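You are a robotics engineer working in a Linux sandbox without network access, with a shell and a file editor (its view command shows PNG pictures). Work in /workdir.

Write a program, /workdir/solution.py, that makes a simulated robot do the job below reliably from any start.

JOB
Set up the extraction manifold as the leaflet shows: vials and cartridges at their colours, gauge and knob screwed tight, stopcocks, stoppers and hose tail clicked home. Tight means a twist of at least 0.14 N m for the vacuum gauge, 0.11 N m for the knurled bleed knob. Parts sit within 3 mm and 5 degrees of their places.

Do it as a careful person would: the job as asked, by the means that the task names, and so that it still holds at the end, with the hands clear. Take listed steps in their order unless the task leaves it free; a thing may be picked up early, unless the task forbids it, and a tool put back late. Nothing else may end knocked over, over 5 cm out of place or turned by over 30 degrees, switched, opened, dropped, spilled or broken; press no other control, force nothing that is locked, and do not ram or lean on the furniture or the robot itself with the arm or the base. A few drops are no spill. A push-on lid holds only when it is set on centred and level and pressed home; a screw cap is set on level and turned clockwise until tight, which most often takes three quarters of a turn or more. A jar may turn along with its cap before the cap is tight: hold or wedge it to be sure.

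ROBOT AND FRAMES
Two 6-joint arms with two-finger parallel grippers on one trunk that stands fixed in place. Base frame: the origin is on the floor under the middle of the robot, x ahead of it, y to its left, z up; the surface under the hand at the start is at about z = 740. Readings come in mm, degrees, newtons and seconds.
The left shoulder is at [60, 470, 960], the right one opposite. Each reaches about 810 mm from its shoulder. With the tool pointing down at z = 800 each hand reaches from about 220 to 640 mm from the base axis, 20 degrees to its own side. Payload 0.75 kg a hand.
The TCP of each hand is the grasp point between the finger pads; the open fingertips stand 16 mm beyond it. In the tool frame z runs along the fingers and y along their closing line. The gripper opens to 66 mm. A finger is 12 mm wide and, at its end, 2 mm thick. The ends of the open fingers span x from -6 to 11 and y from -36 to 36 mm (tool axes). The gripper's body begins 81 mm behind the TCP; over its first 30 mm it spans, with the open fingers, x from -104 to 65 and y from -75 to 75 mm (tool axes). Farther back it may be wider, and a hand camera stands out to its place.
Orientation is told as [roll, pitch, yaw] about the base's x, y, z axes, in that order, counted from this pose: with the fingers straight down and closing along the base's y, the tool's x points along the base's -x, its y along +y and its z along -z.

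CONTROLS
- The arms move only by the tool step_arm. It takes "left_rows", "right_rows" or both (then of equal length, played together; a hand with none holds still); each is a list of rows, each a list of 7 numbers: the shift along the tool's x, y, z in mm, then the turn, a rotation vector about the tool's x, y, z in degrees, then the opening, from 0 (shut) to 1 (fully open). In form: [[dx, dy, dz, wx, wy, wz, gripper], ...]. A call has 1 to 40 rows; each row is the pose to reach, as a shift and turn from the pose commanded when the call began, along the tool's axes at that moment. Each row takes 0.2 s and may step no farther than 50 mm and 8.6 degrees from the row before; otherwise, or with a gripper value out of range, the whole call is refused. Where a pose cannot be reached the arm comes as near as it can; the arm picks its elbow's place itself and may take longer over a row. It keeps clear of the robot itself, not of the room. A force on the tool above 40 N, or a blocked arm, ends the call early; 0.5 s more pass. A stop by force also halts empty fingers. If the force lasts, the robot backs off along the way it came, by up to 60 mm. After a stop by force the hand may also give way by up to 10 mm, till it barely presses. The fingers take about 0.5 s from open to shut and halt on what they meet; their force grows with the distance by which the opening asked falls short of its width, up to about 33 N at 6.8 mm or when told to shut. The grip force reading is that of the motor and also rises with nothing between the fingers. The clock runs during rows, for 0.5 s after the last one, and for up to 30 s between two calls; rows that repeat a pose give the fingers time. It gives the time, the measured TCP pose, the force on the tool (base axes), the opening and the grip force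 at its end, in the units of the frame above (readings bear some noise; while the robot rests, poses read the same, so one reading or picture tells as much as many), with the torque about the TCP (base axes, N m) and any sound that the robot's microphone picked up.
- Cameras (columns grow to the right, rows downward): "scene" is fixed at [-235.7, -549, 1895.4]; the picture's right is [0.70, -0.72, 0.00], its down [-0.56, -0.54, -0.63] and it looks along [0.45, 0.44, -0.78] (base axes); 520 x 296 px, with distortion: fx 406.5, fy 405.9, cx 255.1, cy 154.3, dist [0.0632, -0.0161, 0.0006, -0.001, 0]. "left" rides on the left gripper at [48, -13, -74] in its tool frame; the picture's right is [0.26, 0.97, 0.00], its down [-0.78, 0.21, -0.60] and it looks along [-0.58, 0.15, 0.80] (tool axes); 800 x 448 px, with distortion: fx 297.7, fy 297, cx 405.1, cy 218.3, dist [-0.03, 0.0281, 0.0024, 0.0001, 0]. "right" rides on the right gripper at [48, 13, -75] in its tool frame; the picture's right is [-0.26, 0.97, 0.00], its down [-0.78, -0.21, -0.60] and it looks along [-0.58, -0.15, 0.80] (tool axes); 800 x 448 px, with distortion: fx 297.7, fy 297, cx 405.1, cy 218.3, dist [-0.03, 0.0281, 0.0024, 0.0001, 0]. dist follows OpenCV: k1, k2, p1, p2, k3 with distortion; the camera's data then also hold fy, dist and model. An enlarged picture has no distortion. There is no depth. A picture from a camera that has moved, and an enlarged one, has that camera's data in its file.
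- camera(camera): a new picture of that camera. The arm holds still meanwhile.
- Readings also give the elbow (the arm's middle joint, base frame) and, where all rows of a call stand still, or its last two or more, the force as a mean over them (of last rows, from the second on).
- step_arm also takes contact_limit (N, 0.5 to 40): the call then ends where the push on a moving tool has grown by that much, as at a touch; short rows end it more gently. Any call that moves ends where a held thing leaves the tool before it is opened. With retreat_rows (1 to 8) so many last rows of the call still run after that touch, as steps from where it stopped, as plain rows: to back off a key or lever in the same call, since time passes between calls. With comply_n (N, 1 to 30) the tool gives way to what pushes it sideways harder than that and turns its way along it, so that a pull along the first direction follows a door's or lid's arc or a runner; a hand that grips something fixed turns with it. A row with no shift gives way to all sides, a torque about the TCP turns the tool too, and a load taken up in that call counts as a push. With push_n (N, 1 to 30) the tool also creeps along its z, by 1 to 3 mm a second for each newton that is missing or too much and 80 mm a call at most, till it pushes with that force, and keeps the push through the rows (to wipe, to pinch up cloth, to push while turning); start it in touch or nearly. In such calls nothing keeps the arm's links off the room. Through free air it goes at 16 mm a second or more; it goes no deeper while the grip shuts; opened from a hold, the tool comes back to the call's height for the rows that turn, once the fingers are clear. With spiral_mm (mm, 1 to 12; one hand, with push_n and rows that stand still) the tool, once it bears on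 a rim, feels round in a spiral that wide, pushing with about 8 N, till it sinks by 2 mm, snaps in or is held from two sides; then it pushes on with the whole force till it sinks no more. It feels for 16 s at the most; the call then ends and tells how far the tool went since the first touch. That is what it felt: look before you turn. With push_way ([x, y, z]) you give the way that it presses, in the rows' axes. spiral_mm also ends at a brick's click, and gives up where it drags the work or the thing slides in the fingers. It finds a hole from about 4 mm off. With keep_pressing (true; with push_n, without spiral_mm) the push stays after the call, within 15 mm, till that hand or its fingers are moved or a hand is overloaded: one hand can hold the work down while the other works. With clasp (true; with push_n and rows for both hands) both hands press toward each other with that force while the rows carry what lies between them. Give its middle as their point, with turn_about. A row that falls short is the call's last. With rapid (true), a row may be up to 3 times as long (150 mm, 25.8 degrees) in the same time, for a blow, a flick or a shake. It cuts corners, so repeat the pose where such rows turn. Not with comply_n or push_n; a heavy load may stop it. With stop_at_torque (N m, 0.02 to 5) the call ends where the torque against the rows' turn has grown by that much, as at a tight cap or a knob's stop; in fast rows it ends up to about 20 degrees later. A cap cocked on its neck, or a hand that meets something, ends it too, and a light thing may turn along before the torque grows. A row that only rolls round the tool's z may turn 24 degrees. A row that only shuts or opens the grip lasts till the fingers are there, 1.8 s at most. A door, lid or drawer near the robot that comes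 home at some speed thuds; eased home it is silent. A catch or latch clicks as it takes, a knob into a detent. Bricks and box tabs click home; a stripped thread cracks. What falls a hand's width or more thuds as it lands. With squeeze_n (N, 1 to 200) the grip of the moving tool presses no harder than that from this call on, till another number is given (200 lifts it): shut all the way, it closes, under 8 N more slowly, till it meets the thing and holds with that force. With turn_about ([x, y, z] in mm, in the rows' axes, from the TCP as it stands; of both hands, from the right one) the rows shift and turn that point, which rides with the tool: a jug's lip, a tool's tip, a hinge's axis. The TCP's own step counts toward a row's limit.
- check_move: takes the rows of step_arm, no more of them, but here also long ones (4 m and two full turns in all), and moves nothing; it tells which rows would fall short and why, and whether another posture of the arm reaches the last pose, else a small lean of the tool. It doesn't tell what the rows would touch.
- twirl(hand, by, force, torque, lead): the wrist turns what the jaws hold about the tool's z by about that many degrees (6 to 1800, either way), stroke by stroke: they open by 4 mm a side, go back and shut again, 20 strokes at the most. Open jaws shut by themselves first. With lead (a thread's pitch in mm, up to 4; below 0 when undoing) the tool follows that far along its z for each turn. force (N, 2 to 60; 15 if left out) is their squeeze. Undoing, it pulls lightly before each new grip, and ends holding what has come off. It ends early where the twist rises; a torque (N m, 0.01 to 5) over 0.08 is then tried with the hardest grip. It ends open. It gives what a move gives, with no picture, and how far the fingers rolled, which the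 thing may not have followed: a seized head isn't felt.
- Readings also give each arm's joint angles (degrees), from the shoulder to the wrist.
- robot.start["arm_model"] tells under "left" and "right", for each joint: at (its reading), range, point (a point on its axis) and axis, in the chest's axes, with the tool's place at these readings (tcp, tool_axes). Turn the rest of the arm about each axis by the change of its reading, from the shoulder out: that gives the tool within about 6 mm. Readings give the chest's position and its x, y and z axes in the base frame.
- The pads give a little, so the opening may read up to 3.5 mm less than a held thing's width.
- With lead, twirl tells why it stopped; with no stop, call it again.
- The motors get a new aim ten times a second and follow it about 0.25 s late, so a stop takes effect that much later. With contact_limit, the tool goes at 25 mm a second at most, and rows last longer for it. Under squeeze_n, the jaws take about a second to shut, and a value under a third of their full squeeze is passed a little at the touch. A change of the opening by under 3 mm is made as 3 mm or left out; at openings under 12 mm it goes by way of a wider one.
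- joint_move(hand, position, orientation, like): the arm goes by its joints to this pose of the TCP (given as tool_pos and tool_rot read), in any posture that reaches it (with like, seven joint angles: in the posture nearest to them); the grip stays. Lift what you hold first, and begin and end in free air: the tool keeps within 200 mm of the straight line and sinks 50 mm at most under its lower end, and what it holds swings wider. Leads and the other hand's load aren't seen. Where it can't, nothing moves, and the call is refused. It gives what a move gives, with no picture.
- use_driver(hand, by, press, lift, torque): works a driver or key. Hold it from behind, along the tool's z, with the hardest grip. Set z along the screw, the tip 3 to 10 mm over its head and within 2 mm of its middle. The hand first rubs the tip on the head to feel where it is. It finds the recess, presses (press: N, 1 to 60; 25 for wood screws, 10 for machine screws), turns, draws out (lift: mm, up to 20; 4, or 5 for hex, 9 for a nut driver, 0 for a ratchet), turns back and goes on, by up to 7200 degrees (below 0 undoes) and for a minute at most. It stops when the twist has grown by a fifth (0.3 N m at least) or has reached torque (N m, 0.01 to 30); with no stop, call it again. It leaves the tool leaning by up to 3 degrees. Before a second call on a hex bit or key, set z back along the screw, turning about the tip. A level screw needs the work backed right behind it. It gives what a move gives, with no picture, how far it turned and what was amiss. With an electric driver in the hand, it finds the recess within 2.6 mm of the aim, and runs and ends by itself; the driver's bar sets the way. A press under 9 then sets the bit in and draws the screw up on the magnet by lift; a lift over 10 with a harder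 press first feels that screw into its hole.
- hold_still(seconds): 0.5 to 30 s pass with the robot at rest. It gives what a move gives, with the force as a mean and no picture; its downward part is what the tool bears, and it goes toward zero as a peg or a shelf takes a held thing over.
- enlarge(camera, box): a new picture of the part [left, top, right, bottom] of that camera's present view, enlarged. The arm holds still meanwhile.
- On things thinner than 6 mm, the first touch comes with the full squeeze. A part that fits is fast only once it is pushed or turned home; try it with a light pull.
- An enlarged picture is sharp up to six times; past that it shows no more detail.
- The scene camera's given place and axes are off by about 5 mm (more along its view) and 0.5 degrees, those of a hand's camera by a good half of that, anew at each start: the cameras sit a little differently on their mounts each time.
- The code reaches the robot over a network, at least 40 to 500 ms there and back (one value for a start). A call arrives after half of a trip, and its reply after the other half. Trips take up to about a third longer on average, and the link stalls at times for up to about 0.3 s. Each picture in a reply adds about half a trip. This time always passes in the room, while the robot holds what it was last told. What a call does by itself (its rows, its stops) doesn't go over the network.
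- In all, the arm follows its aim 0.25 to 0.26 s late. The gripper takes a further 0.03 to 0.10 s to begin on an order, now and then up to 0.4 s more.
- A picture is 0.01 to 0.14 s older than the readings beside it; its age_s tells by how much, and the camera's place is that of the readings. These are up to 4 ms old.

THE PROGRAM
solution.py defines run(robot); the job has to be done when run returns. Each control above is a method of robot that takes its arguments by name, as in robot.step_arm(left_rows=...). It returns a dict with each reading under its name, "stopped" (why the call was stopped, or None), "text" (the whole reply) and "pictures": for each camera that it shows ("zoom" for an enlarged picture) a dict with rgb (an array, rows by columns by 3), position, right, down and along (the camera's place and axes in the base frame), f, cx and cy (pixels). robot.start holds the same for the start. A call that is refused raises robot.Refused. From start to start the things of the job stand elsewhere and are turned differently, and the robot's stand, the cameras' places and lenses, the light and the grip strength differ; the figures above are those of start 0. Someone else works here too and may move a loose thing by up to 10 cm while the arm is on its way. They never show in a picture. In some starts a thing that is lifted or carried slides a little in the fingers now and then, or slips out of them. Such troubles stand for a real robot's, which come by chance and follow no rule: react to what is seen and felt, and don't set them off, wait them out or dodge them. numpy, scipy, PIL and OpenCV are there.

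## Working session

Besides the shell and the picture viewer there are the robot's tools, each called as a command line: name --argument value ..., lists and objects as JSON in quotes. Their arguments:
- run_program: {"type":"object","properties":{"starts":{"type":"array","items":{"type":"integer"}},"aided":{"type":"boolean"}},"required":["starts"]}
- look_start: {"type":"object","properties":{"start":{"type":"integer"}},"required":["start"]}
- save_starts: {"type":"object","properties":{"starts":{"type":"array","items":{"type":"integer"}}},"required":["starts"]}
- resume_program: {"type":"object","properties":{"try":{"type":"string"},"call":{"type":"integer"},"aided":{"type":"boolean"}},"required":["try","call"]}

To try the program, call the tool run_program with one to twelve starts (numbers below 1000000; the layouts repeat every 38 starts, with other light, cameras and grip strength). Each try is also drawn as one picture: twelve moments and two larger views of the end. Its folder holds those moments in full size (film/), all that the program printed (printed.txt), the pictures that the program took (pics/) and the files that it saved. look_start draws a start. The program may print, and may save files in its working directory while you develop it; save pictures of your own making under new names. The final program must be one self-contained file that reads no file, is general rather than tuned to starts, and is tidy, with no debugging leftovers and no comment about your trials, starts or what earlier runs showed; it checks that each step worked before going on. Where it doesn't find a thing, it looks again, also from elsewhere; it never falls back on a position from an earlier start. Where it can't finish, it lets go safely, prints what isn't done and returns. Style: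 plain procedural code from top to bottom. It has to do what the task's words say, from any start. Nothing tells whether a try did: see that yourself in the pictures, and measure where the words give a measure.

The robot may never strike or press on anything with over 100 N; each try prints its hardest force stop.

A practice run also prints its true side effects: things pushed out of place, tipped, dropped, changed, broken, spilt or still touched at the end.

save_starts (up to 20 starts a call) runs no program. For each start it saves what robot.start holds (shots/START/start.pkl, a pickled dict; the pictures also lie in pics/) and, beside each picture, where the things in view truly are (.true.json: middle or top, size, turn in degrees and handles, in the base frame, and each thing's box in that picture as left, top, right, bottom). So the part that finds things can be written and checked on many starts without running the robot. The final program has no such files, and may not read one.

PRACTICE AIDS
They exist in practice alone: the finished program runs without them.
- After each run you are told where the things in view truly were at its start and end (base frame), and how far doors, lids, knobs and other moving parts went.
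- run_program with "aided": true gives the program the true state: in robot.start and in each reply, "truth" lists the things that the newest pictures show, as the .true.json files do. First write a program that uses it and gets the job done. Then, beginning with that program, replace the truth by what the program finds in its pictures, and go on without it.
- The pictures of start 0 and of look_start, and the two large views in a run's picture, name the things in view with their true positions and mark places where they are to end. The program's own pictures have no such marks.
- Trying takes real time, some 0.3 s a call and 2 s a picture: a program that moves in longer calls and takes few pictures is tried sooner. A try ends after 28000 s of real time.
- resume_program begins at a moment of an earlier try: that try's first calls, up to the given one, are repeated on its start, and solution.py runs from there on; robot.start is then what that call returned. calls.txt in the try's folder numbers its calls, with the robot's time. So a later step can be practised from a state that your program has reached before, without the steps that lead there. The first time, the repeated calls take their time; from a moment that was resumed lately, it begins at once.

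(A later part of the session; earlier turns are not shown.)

```bash
cd /workdir; cat src/00_head.py src/10_maths.py src/20_shapes.py
```

```text
"""Sets up the extraction manifold: fittings, carrier, vials, cover, stoppers, stopcocks, cartridges."""
from functools import lru_cache
from types import SimpleNamespace as Record

import cv2
import numpy as np
from scipy.spatial.transform import Rotation

S = Record()  # all that is known of the robot and the bench; run() fills it


class Trouble(Exception):
    """A step did not work out."""


# ------------------------------------------------------------------ poses (4 x 4, mm and radians)

DEG = np.pi / 180
EX, EY, EZ = np.eye(3)


def unit(v):
    v = np.asarray(v, float)
    return v / (np.linalg.norm(v, axis=-1, keepdims=True) + 1e-12)


def norm(v):
    return np.linalg.norm(v, axis=-1)


def dot(a, b):
    return (a * b).sum(-1)


def turn(v):
    """Rotation matrices from rotation vectors."""
    v = np.asarray(v, float)
    if v.ndim == 1:
        return cv2.Rodrigues(v)[0]
    return Rotation.from_rotvec(v.reshape(-1, 3)).as_matrix().reshape(v.shape + (3,))


def turn_vector(R):
    if R.ndim == 2:
        return Rotation.from_matrix(R).as_rotvec()
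    return Rotation.from_matrix(R.reshape(-1, 3, 3)).as_rotvec().reshape(R.shape[:-1])


def about(axis, angle):
    """Rotation matrices about the x (0), y (1) or z (2) axis."""
    c, s = np.cos(angle), np.sin(angle)
    R = np.zeros(np.shape(angle) + (3, 3))
    i, j = (axis + 1) % 3, (axis + 2) % 3
    R[..., axis, axis] = 1
    R[..., i, i] = R[..., j, j] = c
    R[..., j, i], R[..., i, j] = s, -s
    return R


def pose(R=np.eye(3), p=np.zeros(3)):
    R, p = np.asarray(R, float), np.asarray(p, float)
    T = np.zeros(np.broadcast_shapes(R.shape[:-2], p.shape[:-1]) + (4, 4))
    T[..., :3, :3], T[..., :3, 3], T[..., 3, 3] = R, p, 1
    return T


def shift(x, y, z):
    return pose(p=[x, y, z])


def level(x, y, z, yaw):
    return pose(about(2, yaw), np.stack(np.broadcast_arrays(x, y, z), -1))


def yaw_of(T):
    return np.arctan2(T[..., 1, 0], T[..., 0, 0])


def inv(T):
    R = np.swapaxes(T[..., :3, :3], -1, -2)
    return pose(R, -(R @ T[..., :3, 3:])[..., 0])


def apply(T, X):
    """Points X (n x 3, or one point) carried by the pose or poses T."""
    X = np.asarray(X, float)
    if X.ndim == 1:
        return T[..., :3, :3] @ X + T[..., :3, 3]
    return X @ np.swapaxes(T[..., :3, :3], -1, -2) + T[..., None, :3, 3]


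def nudge(d):
    """A pose from a shift and a rotation vector."""
    d = np.asarray(d, float)
    return pose(turn(d[..., 3:]), d[..., :3])


def gap(A, B):
    """The shift and rotation vector that lead from A to B, in A's axes."""
    D = inv(A) @ B
    return np.concatenate([D[..., :3, 3], turn_vector(D[..., :3, :3])], -1)


def wrap(a):
    return (a + np.pi) % (2 * np.pi) - np.pi


def angle_between(a, b):
    return np.arccos(np.clip(dot(unit(a), unit(b)), -1, 1))


def swing(a, b):
    """The least rotation that takes direction a to direction b."""
    axis = np.cross(a, b)
    if norm(axis) < 1e-9:
        axis = np.cross(a, [.36, .48, .8])
    return turn(unit(axis) * angle_between(a, b))


# ------------------------------------------------------------------ the arms' geometry

HANDS = ("left", "right")
OTHER = {"left": "right", "right": "left"}
SIDE = {"left": 1, "right": -1}
SHOULDER = {h: np.array([60., 470. * SIDE[h], 960.]) for h in HANDS}
UPPER_ARM, FOREARM, HAND_LENGTH = np.array([59.55, 0, 300]), 300., 199.7
JOINT_AXES = (2, 1, 1, 2, 1, 2)
TOOL_DOWN = np.diag([-1., 1, -1])
FULL_OPENING = 66.


def chain(hand, q):
    """For joint angles q: a point on each joint's axis, the axes, and the tool's pose."""
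    q = np.asarray(q, float)
    R, frames = np.eye(3), []
    for k, axis in enumerate(JOINT_AXES):
        R = R @ about(axis, q[..., k])
        frames.append(R)
    elbow = SHOULDER[hand] + frames[1] @ UPPER_ARM
    wrist = elbow + FOREARM * frames[2][..., 2]
    shoulder = SHOULDER[hand] + 0 * elbow
    points = np.stack([shoulder, shoulder, elbow, wrist, wrist, wrist], -2)
    axes = np.stack([F[..., axis] for F, axis in zip(frames, JOINT_AXES)], -2)
    return points, axes, pose(R, wrist + HAND_LENGTH * R[..., 2])


def forward(hand, q):
    return chain(hand, q)[2]


def jacobian(hand, q):
    points, axes, T = chain(hand, q)
    return np.vstack([np.cross(axes, T[:3, 3] - points).T, axes.T])


def backward(hand, T):
    """Joint angles for tool poses T, with the wrist bent downward; NaN where out of reach."""
    d = T[..., :3, 3] - HAND_LENGTH * T[..., :3, 2] - SHOULDER[hand]
    upper, slant = norm(UPPER_ARM), np.arctan2(UPPER_ARM[0], UPPER_ARM[2])
    c = (dot(d, d) - upper ** 2 - FOREARM ** 2) / (2 * upper * FOREARM)
    bend = np.arccos(np.where(abs(c) <= 1, c, np.nan))
    waist = np.arctan2(d[..., 1], d[..., 0])
    lean = (np.arctan2(np.hypot(d[..., 0], d[..., 1]), d[..., 2]) - slant
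            - np.arctan2(FOREARM * np.sin(bend), upper + FOREARM * np.cos(bend)))
    M = about(1, -(lean + bend + slant)) @ about(2, -waist) @ T[..., :3, :3]
    return np.stack([waist, lean, bend + slant, np.arctan2(M[..., 1, 2], M[..., 0, 2]),
                     np.arccos(np.clip(M[..., 2, 2], -1, 1)), np.arctan2(M[..., 2, 1], -M[..., 2, 0])], -1)


def flipped(q):
    """The same tool pose with the wrist bent the other way."""
    return np.concatenate([q[..., :3], wrap(q[..., 3:4] + np.pi), -q[..., 4:5], wrap(q[..., 5:] + np.pi)], -1)


def backward_near(hand, T, near):
    q = backward(hand, T)
    other = flipped(q)
    return np.where((norm(wrap(q - near)) <= norm(wrap(other - near)))[..., None], q, other)


def weight_torque(hand, q):
    """Roughly what the arm's own weight asks of each joint, in N m."""
    points, axes, T = chain(hand, q)
    shoulder, elbow, wrist = points[..., 1, :], points[..., 2, :], points[..., 3, :]
    masses = ((.8, (shoulder + elbow) / 2, 2), (.6, .45 * elbow + .55 * wrist, 3),
              (.9, wrist + 80 * T[..., :3, 2] - 10 * T[..., :3, 0], 6))
    torque = 0
    for kg, centre, carriers in masses:
        lever = centre[..., None, :] - points
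        moment = lever[..., 0] * axes[..., 1] - lever[..., 1] * axes[..., 0]
        torque = torque + kg * .00981 * moment * (np.arange(6) < carriers)
    return torque


# ------------------------------------------------------------------ the shapes of things

TABLE = 740.
COLOUR_PLACES = {"red": -84., "yellow": -40., "green": 40., "blue": 84.}
CIRCLE = 1.002 * np.stack([np.cos(np.arange(36) * 10 * DEG), np.sin(np.arange(36) * 10 * DEG)], 1)


def piece(stuff, *layers):
    """A convex piece of one material (None: not looked for), spanned by outlines (n x 2) at heights."""
    points = np.vstack([np.c_[outline, np.full(len(outline), z)] for outline, z in layers])
    least, most = points.min(0), points.max(0)
    return Record(stuff=stuff, points=points, low=least[2], high=most[2], least=least, most=most, middle=(least + most) / 2,
                  half=(most - least) / 2, round=len(layers[0][0]) == len(CIRCLE), solid=most[2] > least[2])


def hollow(outline):
    """A piece that is seen but not touched."""
    outline.solid = False
    return outline


def drum(stuff, *profile, at=(0, 0)):
    """A round piece from pairs of radius and height."""
    return piece(stuff, *[(CIRCLE * radius + at, z) for radius, z in profile])


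def oblong(length, width, at=(0, 0), corner=0.):
    signs = np.array([[1, 1], [-1, 1], [-1, -1], [1, -1]])
    if corner == 0:
        return signs * [length / 2, width / 2] + at
    arc = CIRCLE[0:10:3] * corner + [length / 2 - corner, width / 2 - corner]
    return np.vstack([arc * s for s in signs]) + at


def finger(side, width):
    """One finger of a gripper that is so far open, in the tool's frame: its blade and its knuckle."""
    def layer(x0, x1, y0, y1, z):
        return oblong(x1 - x0, y1 - y0, ((x0 + x1) / 2, side * (width + y0 + y1) / 2)), z
    waist = layer(-21.3, 18, 5, 25.7, -38)
    knuckle = [layer(-26, 21.6 + 12 * np.cos(a), 6, 31, -57 - 12 * np.sin(a)) for a in np.arange(-3, 3) * .5]
    return [piece("black", layer(-2.7, 7.2, -.1, 1.7, 16.5), waist), piece("black", layer(-21.3, 10, 5, 25.7, -38), *knuckle)]


def plate(stuff, length, width, low, high, bevel, corner=0., at=(0, 0)):
    inner, outer = oblong(length - 2 * bevel, width - 2 * bevel, at, corner), oblong(length, width, at, corner)
    return piece(stuff, (inner, low), (outer, low + bevel), (outer, high - bevel), (inner, high))


def colour_squares(length, width, y, z):
    return [piece(colour, (oblong(length, width, (x, y)), z)) for colour, x in COLOUR_PLACES.items()]


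def block(length, width, low, high, at=(0, 0), stuff=None):
    return piece(stuff, (oblong(length, width, at), low), (oblong(length, width, at), high))


def lattice(length, width, columns, rows, at=(0, 0), rim=False):
    points = np.stack(np.meshgrid(np.linspace(-.5, .5, columns), np.linspace(-.5, .5, rows)), -1).reshape(-1, 2)
    return points[(abs(points).max(1) > .49) | (not rim)] * [length, width] + at


PORTS = {colour: (x, 0.) for colour, x in COLOUR_PLACES.items()}
SPARE_PORTS = [(-62., 36.), (62., 36.)]
STUDS = {"gauge": (180.3, 28.2), "knob": (162.3, -32.), "hose tail": (208.3, -32.)}
TRAY_HOLES = [(x, y) for y in (90, 30) for x in (-66, -22, 22, 66)] + [(-66, -30), (-22, -30)]
TRAY_PEGS = [(50, -75), (-66, -88), (-16, -88)]
TRAY_TOP, BLOCK_TOP, RIM, COVER_TOP, COVER_UNDERSIDE, PORT_TOP, CARRIER_TOP = 18., 40., 115., 38., 26., 48., 42.


def spigot(stuff, length):
    return drum(stuff, (1.5, 0), (2.35, .9), (2.35, length))


def cartridge(colour):
    return [drum(colour, (11.45, 42.8), (11.45, 69.8)), drum("milky", (11.25, 10), (11.25, 42.8)), spigot("milky", 10),
            drum("clear", (11.25, 69.8), (11.25, 83.4)), drum("clear", (13.5, 83.4), (13.5, 85))]


def vial(colour):
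    return [drum(colour, (14.3, 43), (14.3, 77)), drum("clear", (14, 0), (14, 43)), drum("clear", (14, 77), (14, 92))]


SHAPES = {
    "chamber": [piece("block", *[(oblong(107.4 - 2 * b, 109.6 - 2 * b, (174.5, 0), 1.5), z) for b, z in ((0, .3), (0, 37.2), (2.9, 40))]),
                *[drum("brass", (3.8, BLOCK_TOP), (3.8, 49.5), (2.5, 50.9), at=STUDS[k]) for k in ("gauge", "knob")],
                drum("clear", (2.9, BLOCK_TOP), (2.9, 48.5), (1.9, 49.5), at=STUDS["hose tail"]),
                hollow(plate("clear", 240, 110, .5, 114.4, 1.1, 4.5)),
                block(240, 110, 0, 8), *[block(240, 5, 0, RIM, (0, y)) for y in (-52.5, 52.5)],
                *[block(5, 110, 0, RIM, (x, 0)) for x in (-117.5, 117.5)]],
    "cover": [plate("white", 240, 110, COVER_UNDERSIDE, COVER_TOP, 1.8), *colour_squares(26, 24, -36, COVER_TOP + .1),
              drum("black", (11.9, COVER_TOP + .2), (11.9, 61.5), (9.5, 64)),
              *[drum("hole", (2.6, COVER_TOP + 8.7), at=at) for at in [*PORTS.values(), *SPARE_PORTS]],
              *[drum(None, (6, COVER_TOP), (6, PORT_TOP), at=at) for at in [*PORTS.values(), *SPARE_PORTS]],
              block(220, 90, 0, COVER_UNDERSIDE)],
    "carrier": [plate("white", 220, 90, CARRIER_TOP - .8, CARRIER_TOP, .3, 6), *colour_squares(26, 18, -31, CARRIER_TOP + .01),
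                drum("pale", (9, CARRIER_TOP + .02), (9, 94), (7, 96)), block(220, 90, 0, CARRIER_TOP)],
    "tray": [plate("tray", 180, 240, 3.6, TRAY_TOP, .1, 8), *[drum("black", (3.05, TRAY_TOP - 1.2), at=at) for at in TRAY_HOLES],
             block(180, 240, 0, 4),
             *[drum(None, (3, TRAY_TOP), (3, TRAY_TOP + 10), at=at) for at in TRAY_PEGS]],
    "leaflet": [block(420, 297, -1, 0, stuff="pale"), block(420, 297, -70, -1)],
    "stopcock": [drum("milky", (5.95, 8), (5.95, 37.5), (5.4, 38)), spigot("milky", 8),
                 block(5.2, 4.3, 14.9, 20.1, (0, -8.15), "orange"), block(4, 3.5, 8.5, 26.5, (0, -12.05), "orange")],
    "stopper": [drum("black", (6.5, 8), (6.5, 24.3), (4.8, 26)), spigot("black", 8)],
    "hose tail": [drum("clear", (7.2, 0), (8, .8), (8, 13.6), (7.2, 14.4)), drum("clear", (4, 14.4), (4, 20.3)),
                  *[drum("clear", (5, z), (3.5, z + 5.9)) for z in (20.3, 26.2, 32.1)]],
    "knob": [drum("brass", (13.05, 12.5), (13.05, 22), (11, 24)), drum("brass", (8.6, 0), (8.6, 12.5))],
    "gauge": [drum("black", (22, 15.6), (22, 35.7), (20.7, 37)), drum("pale", (19.55, 37.01)), drum("brass", (7.8, 0), (7.8, 15.6))],
    **{colour + " cartridge": cartridge(colour) for colour in COLOUR_PLACES},
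    **{colour + " vial": vial(colour) for colour in COLOUR_PLACES},
}
LEAFLET_LEAN = about(0, 63 * DEG)
# What the large things look like from above: groups of material, weight, height and points.
PATTERNS = {
    "chamber": [("block", 1, BLOCK_TOP, lattice(70, 85, 4, 4, (178, 0))),
                ("table", .7, BLOCK_TOP, np.r_[lattice(70, 150, 3, 2, (180, 0)), lattice(0, 80, 1, 3, (248, 0))]),
                ("brass", .4, BLOCK_TOP + 7, [STUDS["gauge"]]), ("brass", .4, BLOCK_TOP + 7, [STUDS["knob"]]),
                ("glass", .3, 60, lattice(180, 60, 4, 2))],
    "cover": [("white", 1, COVER_TOP, lattice(225, 98, 6, 3, rim=True)),
              ("white", -1, COVER_TOP, lattice(270, 140, 6, 3, rim=True)), ("black", .4, 55, [(0, 0)]),
              *[(colour, .4, COVER_TOP, [(x, -36)]) for colour, x in COLOUR_PLACES.items()]],
    "carrier": [("white", 1, CARRIER_TOP, lattice(208, 78, 6, 3, rim=True)),
                ("white", -1, CARRIER_TOP, lattice(245, 115, 6, 3, rim=True)), ("black", -.8, 55, [(0, 0)]),
                *[(colour, .4, CARRIER_TOP, [(x, -31)]) for colour, x in COLOUR_PLACES.items()]],
    "tray": [("tray", 1, TRAY_TOP, lattice(160, 220, 5, 6)), ("table", .7, TRAY_TOP, lattice(215, 275, 5, 6, rim=True))],
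    "leaflet": [*[("pale", .25, 132.3 + y * np.sin(63 * DEG), lattice(400, 0, 9, 1, (0, y * np.cos(63 * DEG))))
                  for y in (-138, -70, 30, 138)],
                ("table", .5, 0, lattice(400, 0, 9, 1, (0, -82))), ("pale", -.4, 30, lattice(450, 0, 2, 1, (0, -52)))],
}


def rest(kind, name, tilt, roll=0., sunk=0.):
    """A way for a part to rest: its pose over the spot below its middle, with its top leaning toward x."""
    R = about(1, tilt * DEG) @ about(2, roll * DEG)
    X = np.vstack([p.points for p in SHAPES[kind]]) @ R.T
    middle = R @ [0, 0, HEIGHT[kind] / 2]
    return Record(name=name, T=pose(R, [-middle[0], -middle[1], -X[:, 2].min() - sunk]), sunk=sunk,
                  round=tilt in (0, 180) and kind != "stopcock")


def family(kind):
    return kind.split()[-1] if kind.split()[0] in COLOUR_PLACES else kind


PLATES = ("chamber", "tray", "cover", "carrier")
HEIGHT = {kind: max(p.high for p in shape) for kind, shape in SHAPES.items()}
STANCES = {
    "vial": [("upright", 0), ("lying", 90)],
    "cartridge": [("upright", 0), ("plugged", 0, 0, 10), ("lying", 88.3), ("inverted", 180)],
    "stopcock": [("plugged", 0, 0, 8), ("lying", 90, 19), ("lying", 90, 161)],
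    "stopper": [("plugged", 0, 0, 8), ("lying", 90), ("inverted", 180)],
    "gauge": [("upright", 0), ("inverted", 180), ("leaning", 50), ("lying", 90)],
    "knob": [("upright", 0), ("inverted", 180), ("lying", 90), ("leaning", 67)],
    "hose tail": [("upright", 0), ("lying", 90), ("leaning", 97)],
}
RESTS = {kind: [rest(kind, *stance) for stance in STANCES[family(kind)]] for kind in SHAPES if family(kind) in STANCES}
PART_COUNTS = {kind: {"stopcock": 4, "stopper": 2}.get(kind, 1) for kind in RESTS}
```

```bash
cd /workdir; cat src/30_views.py src/40_calib.py
```

```text
# ------------------------------------------------------------------ pictures

TABLE_TINT = np.array([140., 165., 190.])
# For each material, as seen where the table has the tint above: the ranges of
# log brightness, log (red / green) and log (blue / green), and how fast the likeness falls outside them.
MATERIALS = {
    "table": [((4.75, 5.45, .15), (-.21, -.135, .025), (.11, .17, .025))],
    "tray": [((4.45, 4.8, .1), (-.1, -.04, .025), (.06, .12, .025)), ((3.7, 4.45, .12), (-.125, -.06, .02), (.02, .13, .02))],
    "block": [((4.8, 5.25, .12), (-.09, -.02, .025), (.03, .09, .025)), ((4.05, 4.8, .1), (-.13, -.07, .02), (.05, .13, .02))],
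    "white": [((5.15, 6., .2), (-.05, .07, .025), (-.05, .05, .025))],
    "pale": [((4.6, 6., .2), (-.05, .07, .025), (-.06, .04, .025))],
    "milky": [((3.8, 6., .2), (-.05, .07, .025), (-.06, .04, .025))],
    "clear": [((2., 6., .3), (-.05, .2, .025), (-.2, .04, .025))],
    "ground": [((4.5, 5.45, .12), (-.21, -.135, .025), (.11, .17, .025)), ((4.42, 4.8, .1), (-.1, -.055, .02), (.07, .12, .02))],
    "black": [((2., 4.1, .12), (-.12, .08, .05), (-.05, .16, .05)), ((4.1, 4.45, .08), (-.05, .02, .015), (0, .06, .015))],
    "hole": [((2., 5., .2), (-.1, .1, .06), (-.1, .15, .06))],
    "glass": [((4.5, 5.4, .2), (-.16, -.05, .025), (.02, .1, .025))],
    "red": [((4., 5.4, .2), (.55, 1.6, .15), (-.15, .25, .07))],
    "orange": [((4., 5.4, .2), (.35, .9, .1), (-.8, -.22, .07))],
    "yellow": [((4.3, 5.5, .2), (.05, .3, .07), (-1.8, -.6, .18))],
    "brass": [((2.9, 5.6, .2), (.05, .35, .07), (-1.3, -.35, .12))],
    "green": [((3.8, 5.2, .2), (-1.4, -.45, .12), (-.7, -.2, .1))],
    "blue": [((3.8, 5.2, .2), (-.8, -.2, .1), (.45, 1.2, .1))],
}
STUFF = {name: k for k, name in enumerate(MATERIALS)}
AROUND = np.array([STUFF["table" if name in ("tray", "block") else "ground"] for name in STUFF])
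FAINT = np.array([{"clear": 1, "black": .55, "milky": .55}.get(name, 0) for name in STUFF])  # may be told by contrast alone


def learn_colours(hand, gain):
    """Tabulates, for a camera with this cast, how much each colour looks like each material."""
    rgb = np.indices((64, 64, 64), np.float32).reshape(3, -1) * 4 + 1.5
    r, g, b = rgb * np.float32(gain)[:, None] + 12
    tinted = np.maximum(np.clip((250 - rgb.max(0)) / 10, 0, 1), rgb.min(0) < 205)
    tones = np.log((r + g + b) / 3), tinted * np.log(r / g), tinted * np.log(b / g)
    table = []
    for looks in MATERIALS.values():
        beyond = np.min([sum(((t - t.clip(low, high)) / fall) ** 2 for t, (low, high, fall) in zip(tones, ranges))
                         for ranges in looks], 0)
        table.append((255 / (1 + .25 * beyond) ** 2).astype(np.uint8))
    S.gain[hand] = gain
    S.likeness[hand] = np.array(table)


def colour_codes(rgb):
    levels = rgb.astype(np.int32) >> 2
    return levels[..., 0] << 12 | levels[..., 1] << 6 | levels[..., 2]


def suits(hand, codes, inner, outer):
    """From -1 to 1: how much more colours look like the inner material than like the outer one."""
    return (S.likeness[hand][inner, codes] - S.likeness[hand][outer, codes].astype(np.float32)) / 255


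def make_view(hand, picture, q, width):
    """A picture without distortion, with the arm's state and a mask of the fingers."""
    rgb, f = np.ascontiguousarray(picture["rgb"]), float(picture["f"])
    centre = np.array([picture["cx"], picture["cy"]], float)
    blank = np.zeros(rgb.shape[:2], np.uint8)
    if np.any(picture.get("dist", 0)):
        lens, plain = (np.array([[f, 0, centre[0]], [0, fy, centre[1]], [0, 0, 1]]) for fy in (picture.get("fy", f), f))
        maps = cv2.initUndistortRectifyMap(lens, np.array(picture["dist"], float), None, plain, blank.shape[::-1], cv2.CV_32F)
        rgb = cv2.remap(rgb, *maps, cv2.INTER_CUBIC, borderMode=cv2.BORDER_REPLICATE)
        blank = cv2.remap(blank, *maps, cv2.INTER_NEAREST, borderValue=1)
    view = Record(hand=hand, rgb=rgb, blank=blank, f=f, centre=centre, q=np.array(q), width=width, maps={})
    view.hidden = finger_mask(view, (-1, 1), 3)
    return view


def pixels(view, X):
    """Where points, given in the camera's frame, lie in the picture."""
    return X[..., :2] / np.maximum(X[..., 2:], 1.) * view.f + view.centre


def sample(image, uv):
    uv = np.asarray(uv, np.float32)
    flat = uv.reshape(-1, uv.shape[-2], 2)
    values = cv2.remap(image, flat[..., 0], flat[..., 1], cv2.INTER_LINEAR, borderMode=cv2.BORDER_REPLICATE)
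    return values.reshape(uv.shape[:-1] + image.shape[2:])


def look_up(image, uv, outside):
    u, v = np.moveaxis(np.rint(uv).astype(int), -1, 0)
    inside = (u >= 2) & (u < image.shape[1] - 2) & (v >= 2) & (v < image.shape[0] - 2)
    return np.where(inside, image[v * inside, u * inside], outside)


def back_to_front(pieces, eye):
    least, most = np.array([p.least for p in pieces]), np.array([p.most for p in pieces])
    beyond = least[:, None] >= most - .005
    before = (beyond & (eye > most)).any(2) | (beyond.transpose(1, 0, 2) & (eye < least)).any(2)
    before = before & ~before.T | ((most[:, 2] == least[:, 2]) & (eye[2] > most[:, 2]))[:, None] & (np.arange(len(pieces)) == 0)
    before[0, 0] = False
    left, order = list(range(len(pieces))), []
    while left:
        order.append(pieces[left.pop(int(before[left][:, left].sum(1).argmin()))])
    return order


def paint(view, T, shape):
    """Draws a shape whose pose in the camera's frame is T: which piece each pixel shows, and their outlines."""
    order = back_to_front([p for p in shape if p.stuff], inv(T)[:3, 3])
    labels, outlines = np.zeros(view.rgb.shape[:2], np.uint8), []
    for p in order:
        X = apply(T, p.points)
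        ahead = X[:, 2] > 4
        if ahead.sum() < 3:
            continue
        uv = pixels(view, X[ahead])
        hull = cv2.convexHull(uv.astype(np.float32), returnPoints=False)[:, 0]
        outlines.append((p.stuff, p.points[ahead][hull], uv[hull]))
        cv2.fillConvexPoly(labels, np.rint(uv[hull].clip(-2e4, 2e4) * 16).astype(np.int32), len(outlines), shift=4)
    return labels, outlines


def finger_mask(view, sides, margin):
    shape = [p for side in sides for p in finger(side, view.width)]
    mask = (paint(view, inv(mount(view.hand)), shape)[0] > 0).astype(np.uint8)
    return cv2.dilate(mask, np.ones((2 * margin + 1,) * 2, np.uint8)) | view.blank


def outline_marks(view, T, shape, spacing):
    """Points along the edges that the shape should show, with their outward normals and both sides' materials."""
    labels, outlines = paint(view, T, shape)
    found = []
    for k, (stuff, X, uv) in enumerate(outlines):
        X, uv = np.vstack([X, X[:1]]), np.vstack([uv, uv[:1]])
        steps = np.diff(uv, axis=0)
        way = np.r_[0, np.cumsum(norm(steps))]
        count = int(np.clip(way[-1] / spacing, 10, 600))
        at = (np.arange(count) + .5) * way[-1] / count
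        side = np.minimum(np.searchsorted(way, at) - 1, len(steps) - 1)
        share = ((at - way[side]) / (norm(steps)[side] + 1e-9))[:, None]
        found.append(np.c_[X[side] * (1 - share) + X[side + 1] * share, unit(steps[side] @ [[0, -1], [1, 0]]),
                           np.full(count, k + 1)])
    found = np.vstack(found) if found else np.zeros((0, 6))
    X, normal, label = found[:, :3], found[:, 3:5], found[:, 5].astype(int)
    uv = pixels(view, apply(T, X))
    inner, outer = look_up(labels, uv - 1.5 * normal, 255), look_up(labels, uv + 1.5 * normal, 255)
    stuffs = np.full(256, -1)
    stuffs[1:len(outlines) + 1] = [STUFF[o[0]] for o in outlines]
    keep = (inner == label) & (outer < label) & (stuffs[inner] != stuffs[outer]) & (look_up(view.hidden, uv, 1) == 0)
    inner, outer = stuffs[inner[keep]], stuffs[outer[keep]]
    return X[keep], uv[keep], normal[keep], inner, np.where(outer < 0, AROUND[inner], outer)


def find_edges(view, T, shape, reach):
    """Seeks each expected edge within reach (pixels) along its normal."""
    X, uv, normal, inner, outer = outline_marks(view, T, shape, max(5., min(reach, 10)))
    edges = Record(X=X, normal=normal, target=uv, weight=np.zeros(len(X)), offset=np.zeros(len(X)))
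    if len(X) == 0:
        return edges
    step = max(.5, reach / 12)
    pad, half = max(2, int(round(2.5 / step)) + 1), max(1, int(round(1 / step)))
    s = np.arange(-int(reach / step) - pad, int(reach / step) + pad + 1) * step
    track = uv[:, None] + normal[:, None] * s[:, None]
    along = (normal @ [[0, 1], [-1, 0]])[:, None] * 1.2
    rgb = sum(sample(view.rgb, track + k * along).astype(np.float32) for k in (-1, 0, 1)) / 3
    fit = suits(view.hand, colour_codes(rgb), inner[:, None], outer[:, None])
    shut = look_up(view.hidden, track, 1) > 0
    rgb *= S.gain[view.hand].astype(np.float32)
    slope, light_slope = (norm((v[:, 2 * half:] - v[:, :-2 * half])[:, pad - half:half - pad]) for v in (rgb, rgb ** 1.5))
    change = np.clip(fit[:, :-2 * pad] - fit[:, 2 * pad:], 0, 1.2) * (fit[:, :-2 * pad] > -.3)
    farther = np.maximum.accumulate(np.pad(slope, ((0, 0), (0, pad + half)))[:, ::-1], 1)[:, ::-1][:, pad + half:]
    outermost = (outer == STUFF["ground"]) * FAINT[inner]
    change = np.maximum(change, outermost[:, None] / (1 + (farther / 12) ** 2))
    change = change * ~(shut[:, :-2 * pad] | shut[:, 2 * pad:])
    s = s[pad:-pad]
    best = (change * slope / (slope + 30) / (1 + .5 * (s / reach) ** 2)).argmax(1)
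    near = abs(s - s[best][:, None]) <= max(1.6, step)
    mass = (np.maximum(light_slope - .6 * (light_slope * near).max(1)[:, None], 0) + 1e-9) * near
    edges.offset = (mass * s).sum(1) / mass.sum(1)
    edges.target = uv + normal * edges.offset[:, None]
    edges.weight = np.clip(change[np.arange(len(X)), best] * 2 - .2, 0, 1) * np.clip((slope * near).max(1) / 10 - .5, 0, 1)
    return edges


def edge_equations(view, T, edges):
    """How far the edges lie off, and how that changes with a small shift and turn of the thing in its own axes."""
    X = apply(T, edges.X)
    miss = dot(edges.target - pixels(view, X), edges.normal)
    pull = np.c_[edges.normal, -dot(edges.normal, X[:, :2]) / X[:, 2]] * (view.f / X[:, 2:]) @ T[:3, :3]
    return miss, np.c_[pull, np.cross(edges.X, pull)]


def fit_shape(views, cameras, shape, T, slack, reaches=(12, 6, 3, 2), play=0.):
    """Moves the pose T till the shape's edges meet those in the views.

    slack (6 x 6) is the covariance of T, and play (mm) is by how much the views may disagree. Gives the pose, the share of the edges
    that agree with it in each view, and how firmly they hold it (6 x 6)."""
    first, prior, girth = T, np.linalg.inv(slack), shape[0].half[:2].max()
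    for reach in reaches:
        found = [find_edges(v, inv(C) @ T, shape, reach) for v, C in zip(views, cameras)]
        for scale in (.6 * reach, .3 * reach, .18 * reach, .18 * reach):
            firmness, pull, shares, counts = np.zeros((6, 6)), np.zeros(6), [], []
            for v, C, edges in zip(views, cameras, found):
                miss, J = edge_equations(v, inv(C) @ T, edges)
                w = edges.weight / (1 + (miss / scale) ** 2) ** 1.5 / max(.6, .4 * reach) ** 2
                own, sight, blur = J.T @ (J * w[:, None]), apply(inv(T), C[:3, 3]), np.zeros((6, 6))
                blur[:3, :3] = np.eye(3) * (.6 * play) ** 2 + np.outer(sight, sight) * (.07 / girth) ** 2  # sizes are not exact
                trust = np.linalg.inv(np.eye(6) + own @ blur)
                firmness += trust @ own
                pull += trust @ J.T @ (w * miss)
                shares.append((edges.weight * (abs(miss) < 1 + v.f / 900 + play * v.f / norm(T[:3, 3] - C[:3, 3]))).sum() / (len(miss) + 3))
                counts.append(len(miss))
            T = T @ nudge(np.linalg.solve(firmness + prior, pull - prior @ gap(first, T)))
    return Record(T=T, shares=np.array(shares), counts=np.array(counts), firmness=firmness,
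                  share=np.dot(shares, counts) / (sum(counts) + 5))


def spread(T, place, angle, pivot=np.zeros(3)):
    """The covariance, in T's own axes, of shifts (mm) and turns about a pivot (degrees) along the axes that T is given in."""
    lever = np.eye(6)
    lever[:3, 3:] = np.cross(np.eye(3), pivot)
    R = lever @ np.kron(np.eye(2), T[:3, :3].T)
    return R @ np.diag(np.r_[np.broadcast_to(place, 3), np.broadcast_to(angle, 3) * DEG] ** 2) @ R.T


def masked(view, things):
    """The view with all that the things cover marked as hidden."""
    camera, hidden = inv(camera_of(view)), view.hidden
    for thing in things:
        hidden = hidden | cv2.dilate(np.minimum(paint(view, camera @ thing.T, thing.shape)[0], 1), np.ones((9, 9), np.uint8))
    return Record(**{**vars(view), "hidden": hidden, "maps": {}})


# ------------------------------------------------------------------ where the hands and cameras truly are

# For each arm: six joint offsets, three joints' give under weight, and the camera's shift and turn on its mount.
ARM_SLACK = np.r_[np.full(6, 3 * DEG), np.full(3, .25 * DEG), 4, 4, 6, np.full(3, .5 * DEG)]
GIVING_JOINTS = np.eye(6)[[1, 2, 4]]


def joint_errors(hand, q, errors=None):
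    errors = S.errors[hand] if errors is None else errors
    return errors[:6] + errors[6:9] @ GIVING_JOINTS * weight_torque(hand, q)


def true_tool(hand, q, errors=None):
    return forward(hand, q + joint_errors(hand, q, errors))


def mount(hand, errors=None):
    """The camera's pose in the tool's frame."""
    return S.given_mount[hand] @ nudge((S.errors[hand] if errors is None else errors)[9:])


def camera_of(view):
    return true_tool(view.hand, view.q) @ mount(view.hand)


def tool_reading(reply, hand):
    R = Rotation.from_euler("xyz", reply[hand + "_tool_rot"], degrees=True).as_matrix() @ TOOL_DOWN
    return pose(R, reply[hand + "_tool_pos"])


def joint_signs(hand):
    return np.array([-SIDE[hand], 1, 1, -SIDE[hand], 1, -SIDE[hand]]) * DEG


def joint_reading(reply, hand):
    """The joint angles that give the tool's pose as it is read."""
    q = np.array(reply[hand + "_joint angles"], float)[[0, 1, 3, 4, 5, 6]] * joint_signs(hand)
    read = tool_reading(reply, hand)
    weights = np.r_[np.ones(3), np.full(3, 1 / DEG)]
    T = forward(hand, q)
    miss = np.r_[read[:3, 3] - T[:3, 3], turn_vector(read[:3, :3] @ T[:3, :3].T)] * weights
    J = jacobian(hand, q) * weights[:, None]
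    return q + np.linalg.solve(J.T @ J + np.eye(6) / DEG ** 2, J.T @ miss)


def picture_pose(picture):
    u, _, v = np.linalg.svd(np.array([picture["right"], picture["down"], picture["along"]], float).T)
    return pose(u @ v, picture["position"])


def note_sighting(view, plate, seen, firmness):
    """Keeps a plate's pose as a camera saw it (plate None: the hand's own fingers), to calibrate with."""
    blur = spread(np.eye(4), .25, .07, inv(seen)[:3, 3]) if plate else spread(np.eye(4), .1, .3)
    values, axes = np.linalg.eigh(np.linalg.inv(np.linalg.inv(firmness + 1e-6 * np.eye(6)) + blur))
    S.sightings.append(Record(hand=view.hand, q=view.q, plate=plate, seen=seen, stay=plate and plate.stay,
                              weights=(axes * np.sqrt(values.clip(0))).T))


def calibrate(rounds=3):
    """Finds the arms' errors and the plates' poses that best explain all sightings."""
    stays = list({id(s.stay): s.stay for s in S.sightings if s.plate}.values())
    slot = {id(stay): k for k, stay in enumerate(stays)}
    size = len(ARM_SLACK)
    count = 2 * size + 6 * len(stays)
    for _ in range(rounds):
        normal, pull = np.zeros((count, count)), np.zeros(count)
        for k, hand in enumerate(HANDS):
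            own = slice(k * size, (k + 1) * size)
            normal[own, own] += np.diag(ARM_SLACK ** -2)
            pull[own] -= S.errors[hand] / ARM_SLACK ** 2
            group = [s for s in S.sightings if s.hand == hand]
            if not group:
                continue
            q, seen = np.array([s.q for s in group]), np.array([s.seen for s in group])
            loose = np.array([s.plate is not None for s in group])[:, None, None]
            places = np.array([s.stay.T if s.plate else np.eye(4) for s in group])

            def misses(errors):
                return gap(places, np.where(loose, true_tool(hand, q, errors), np.eye(4)) @ mount(hand, errors) @ seen)
            miss = misses(S.errors[hand])
            slopes = np.stack([(misses(S.errors[hand] + d) - miss) / d.sum() for d in np.diag(ARM_SLACK * 1e-3)], -1)
            for s, m, slope in zip(group, miss, slopes):
                J = np.zeros((6, count))
                J[:, own] = slope
                if s.plate:
                    J[:, 2 * size + 6 * slot[id(s.stay)]:][:, :6] = -np.eye(6)
                J, m = s.weights @ J, s.weights @ m
                s.misfit = norm(m)
                w = 1 / (1 + (s.misfit / 5) ** 2) if _ or S.calibrated else 1 / (1 + s.misfit / 5)
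                normal += w * J.T @ J
                pull -= w * J.T @ m
        for k, stay in enumerate(stays):
            own, prior = slice(2 * size + 6 * k, 2 * size + 6 * k + 6), np.linalg.inv(stay.slack)
            normal[own, own] += prior
            pull[own] -= prior @ gap(level(*stay.T[:2, 3], stay.height, yaw_of(stay.T)), stay.T)
        S.doubt = np.linalg.inv(normal)
        step = S.doubt @ pull
        for k, hand in enumerate(HANDS):
            S.errors[hand] = S.errors[hand] + step[k * size:(k + 1) * size]
        for k, stay in enumerate(stays):
            stay.T = stay.T @ nudge(step[2 * size + 6 * k:][:6])
```

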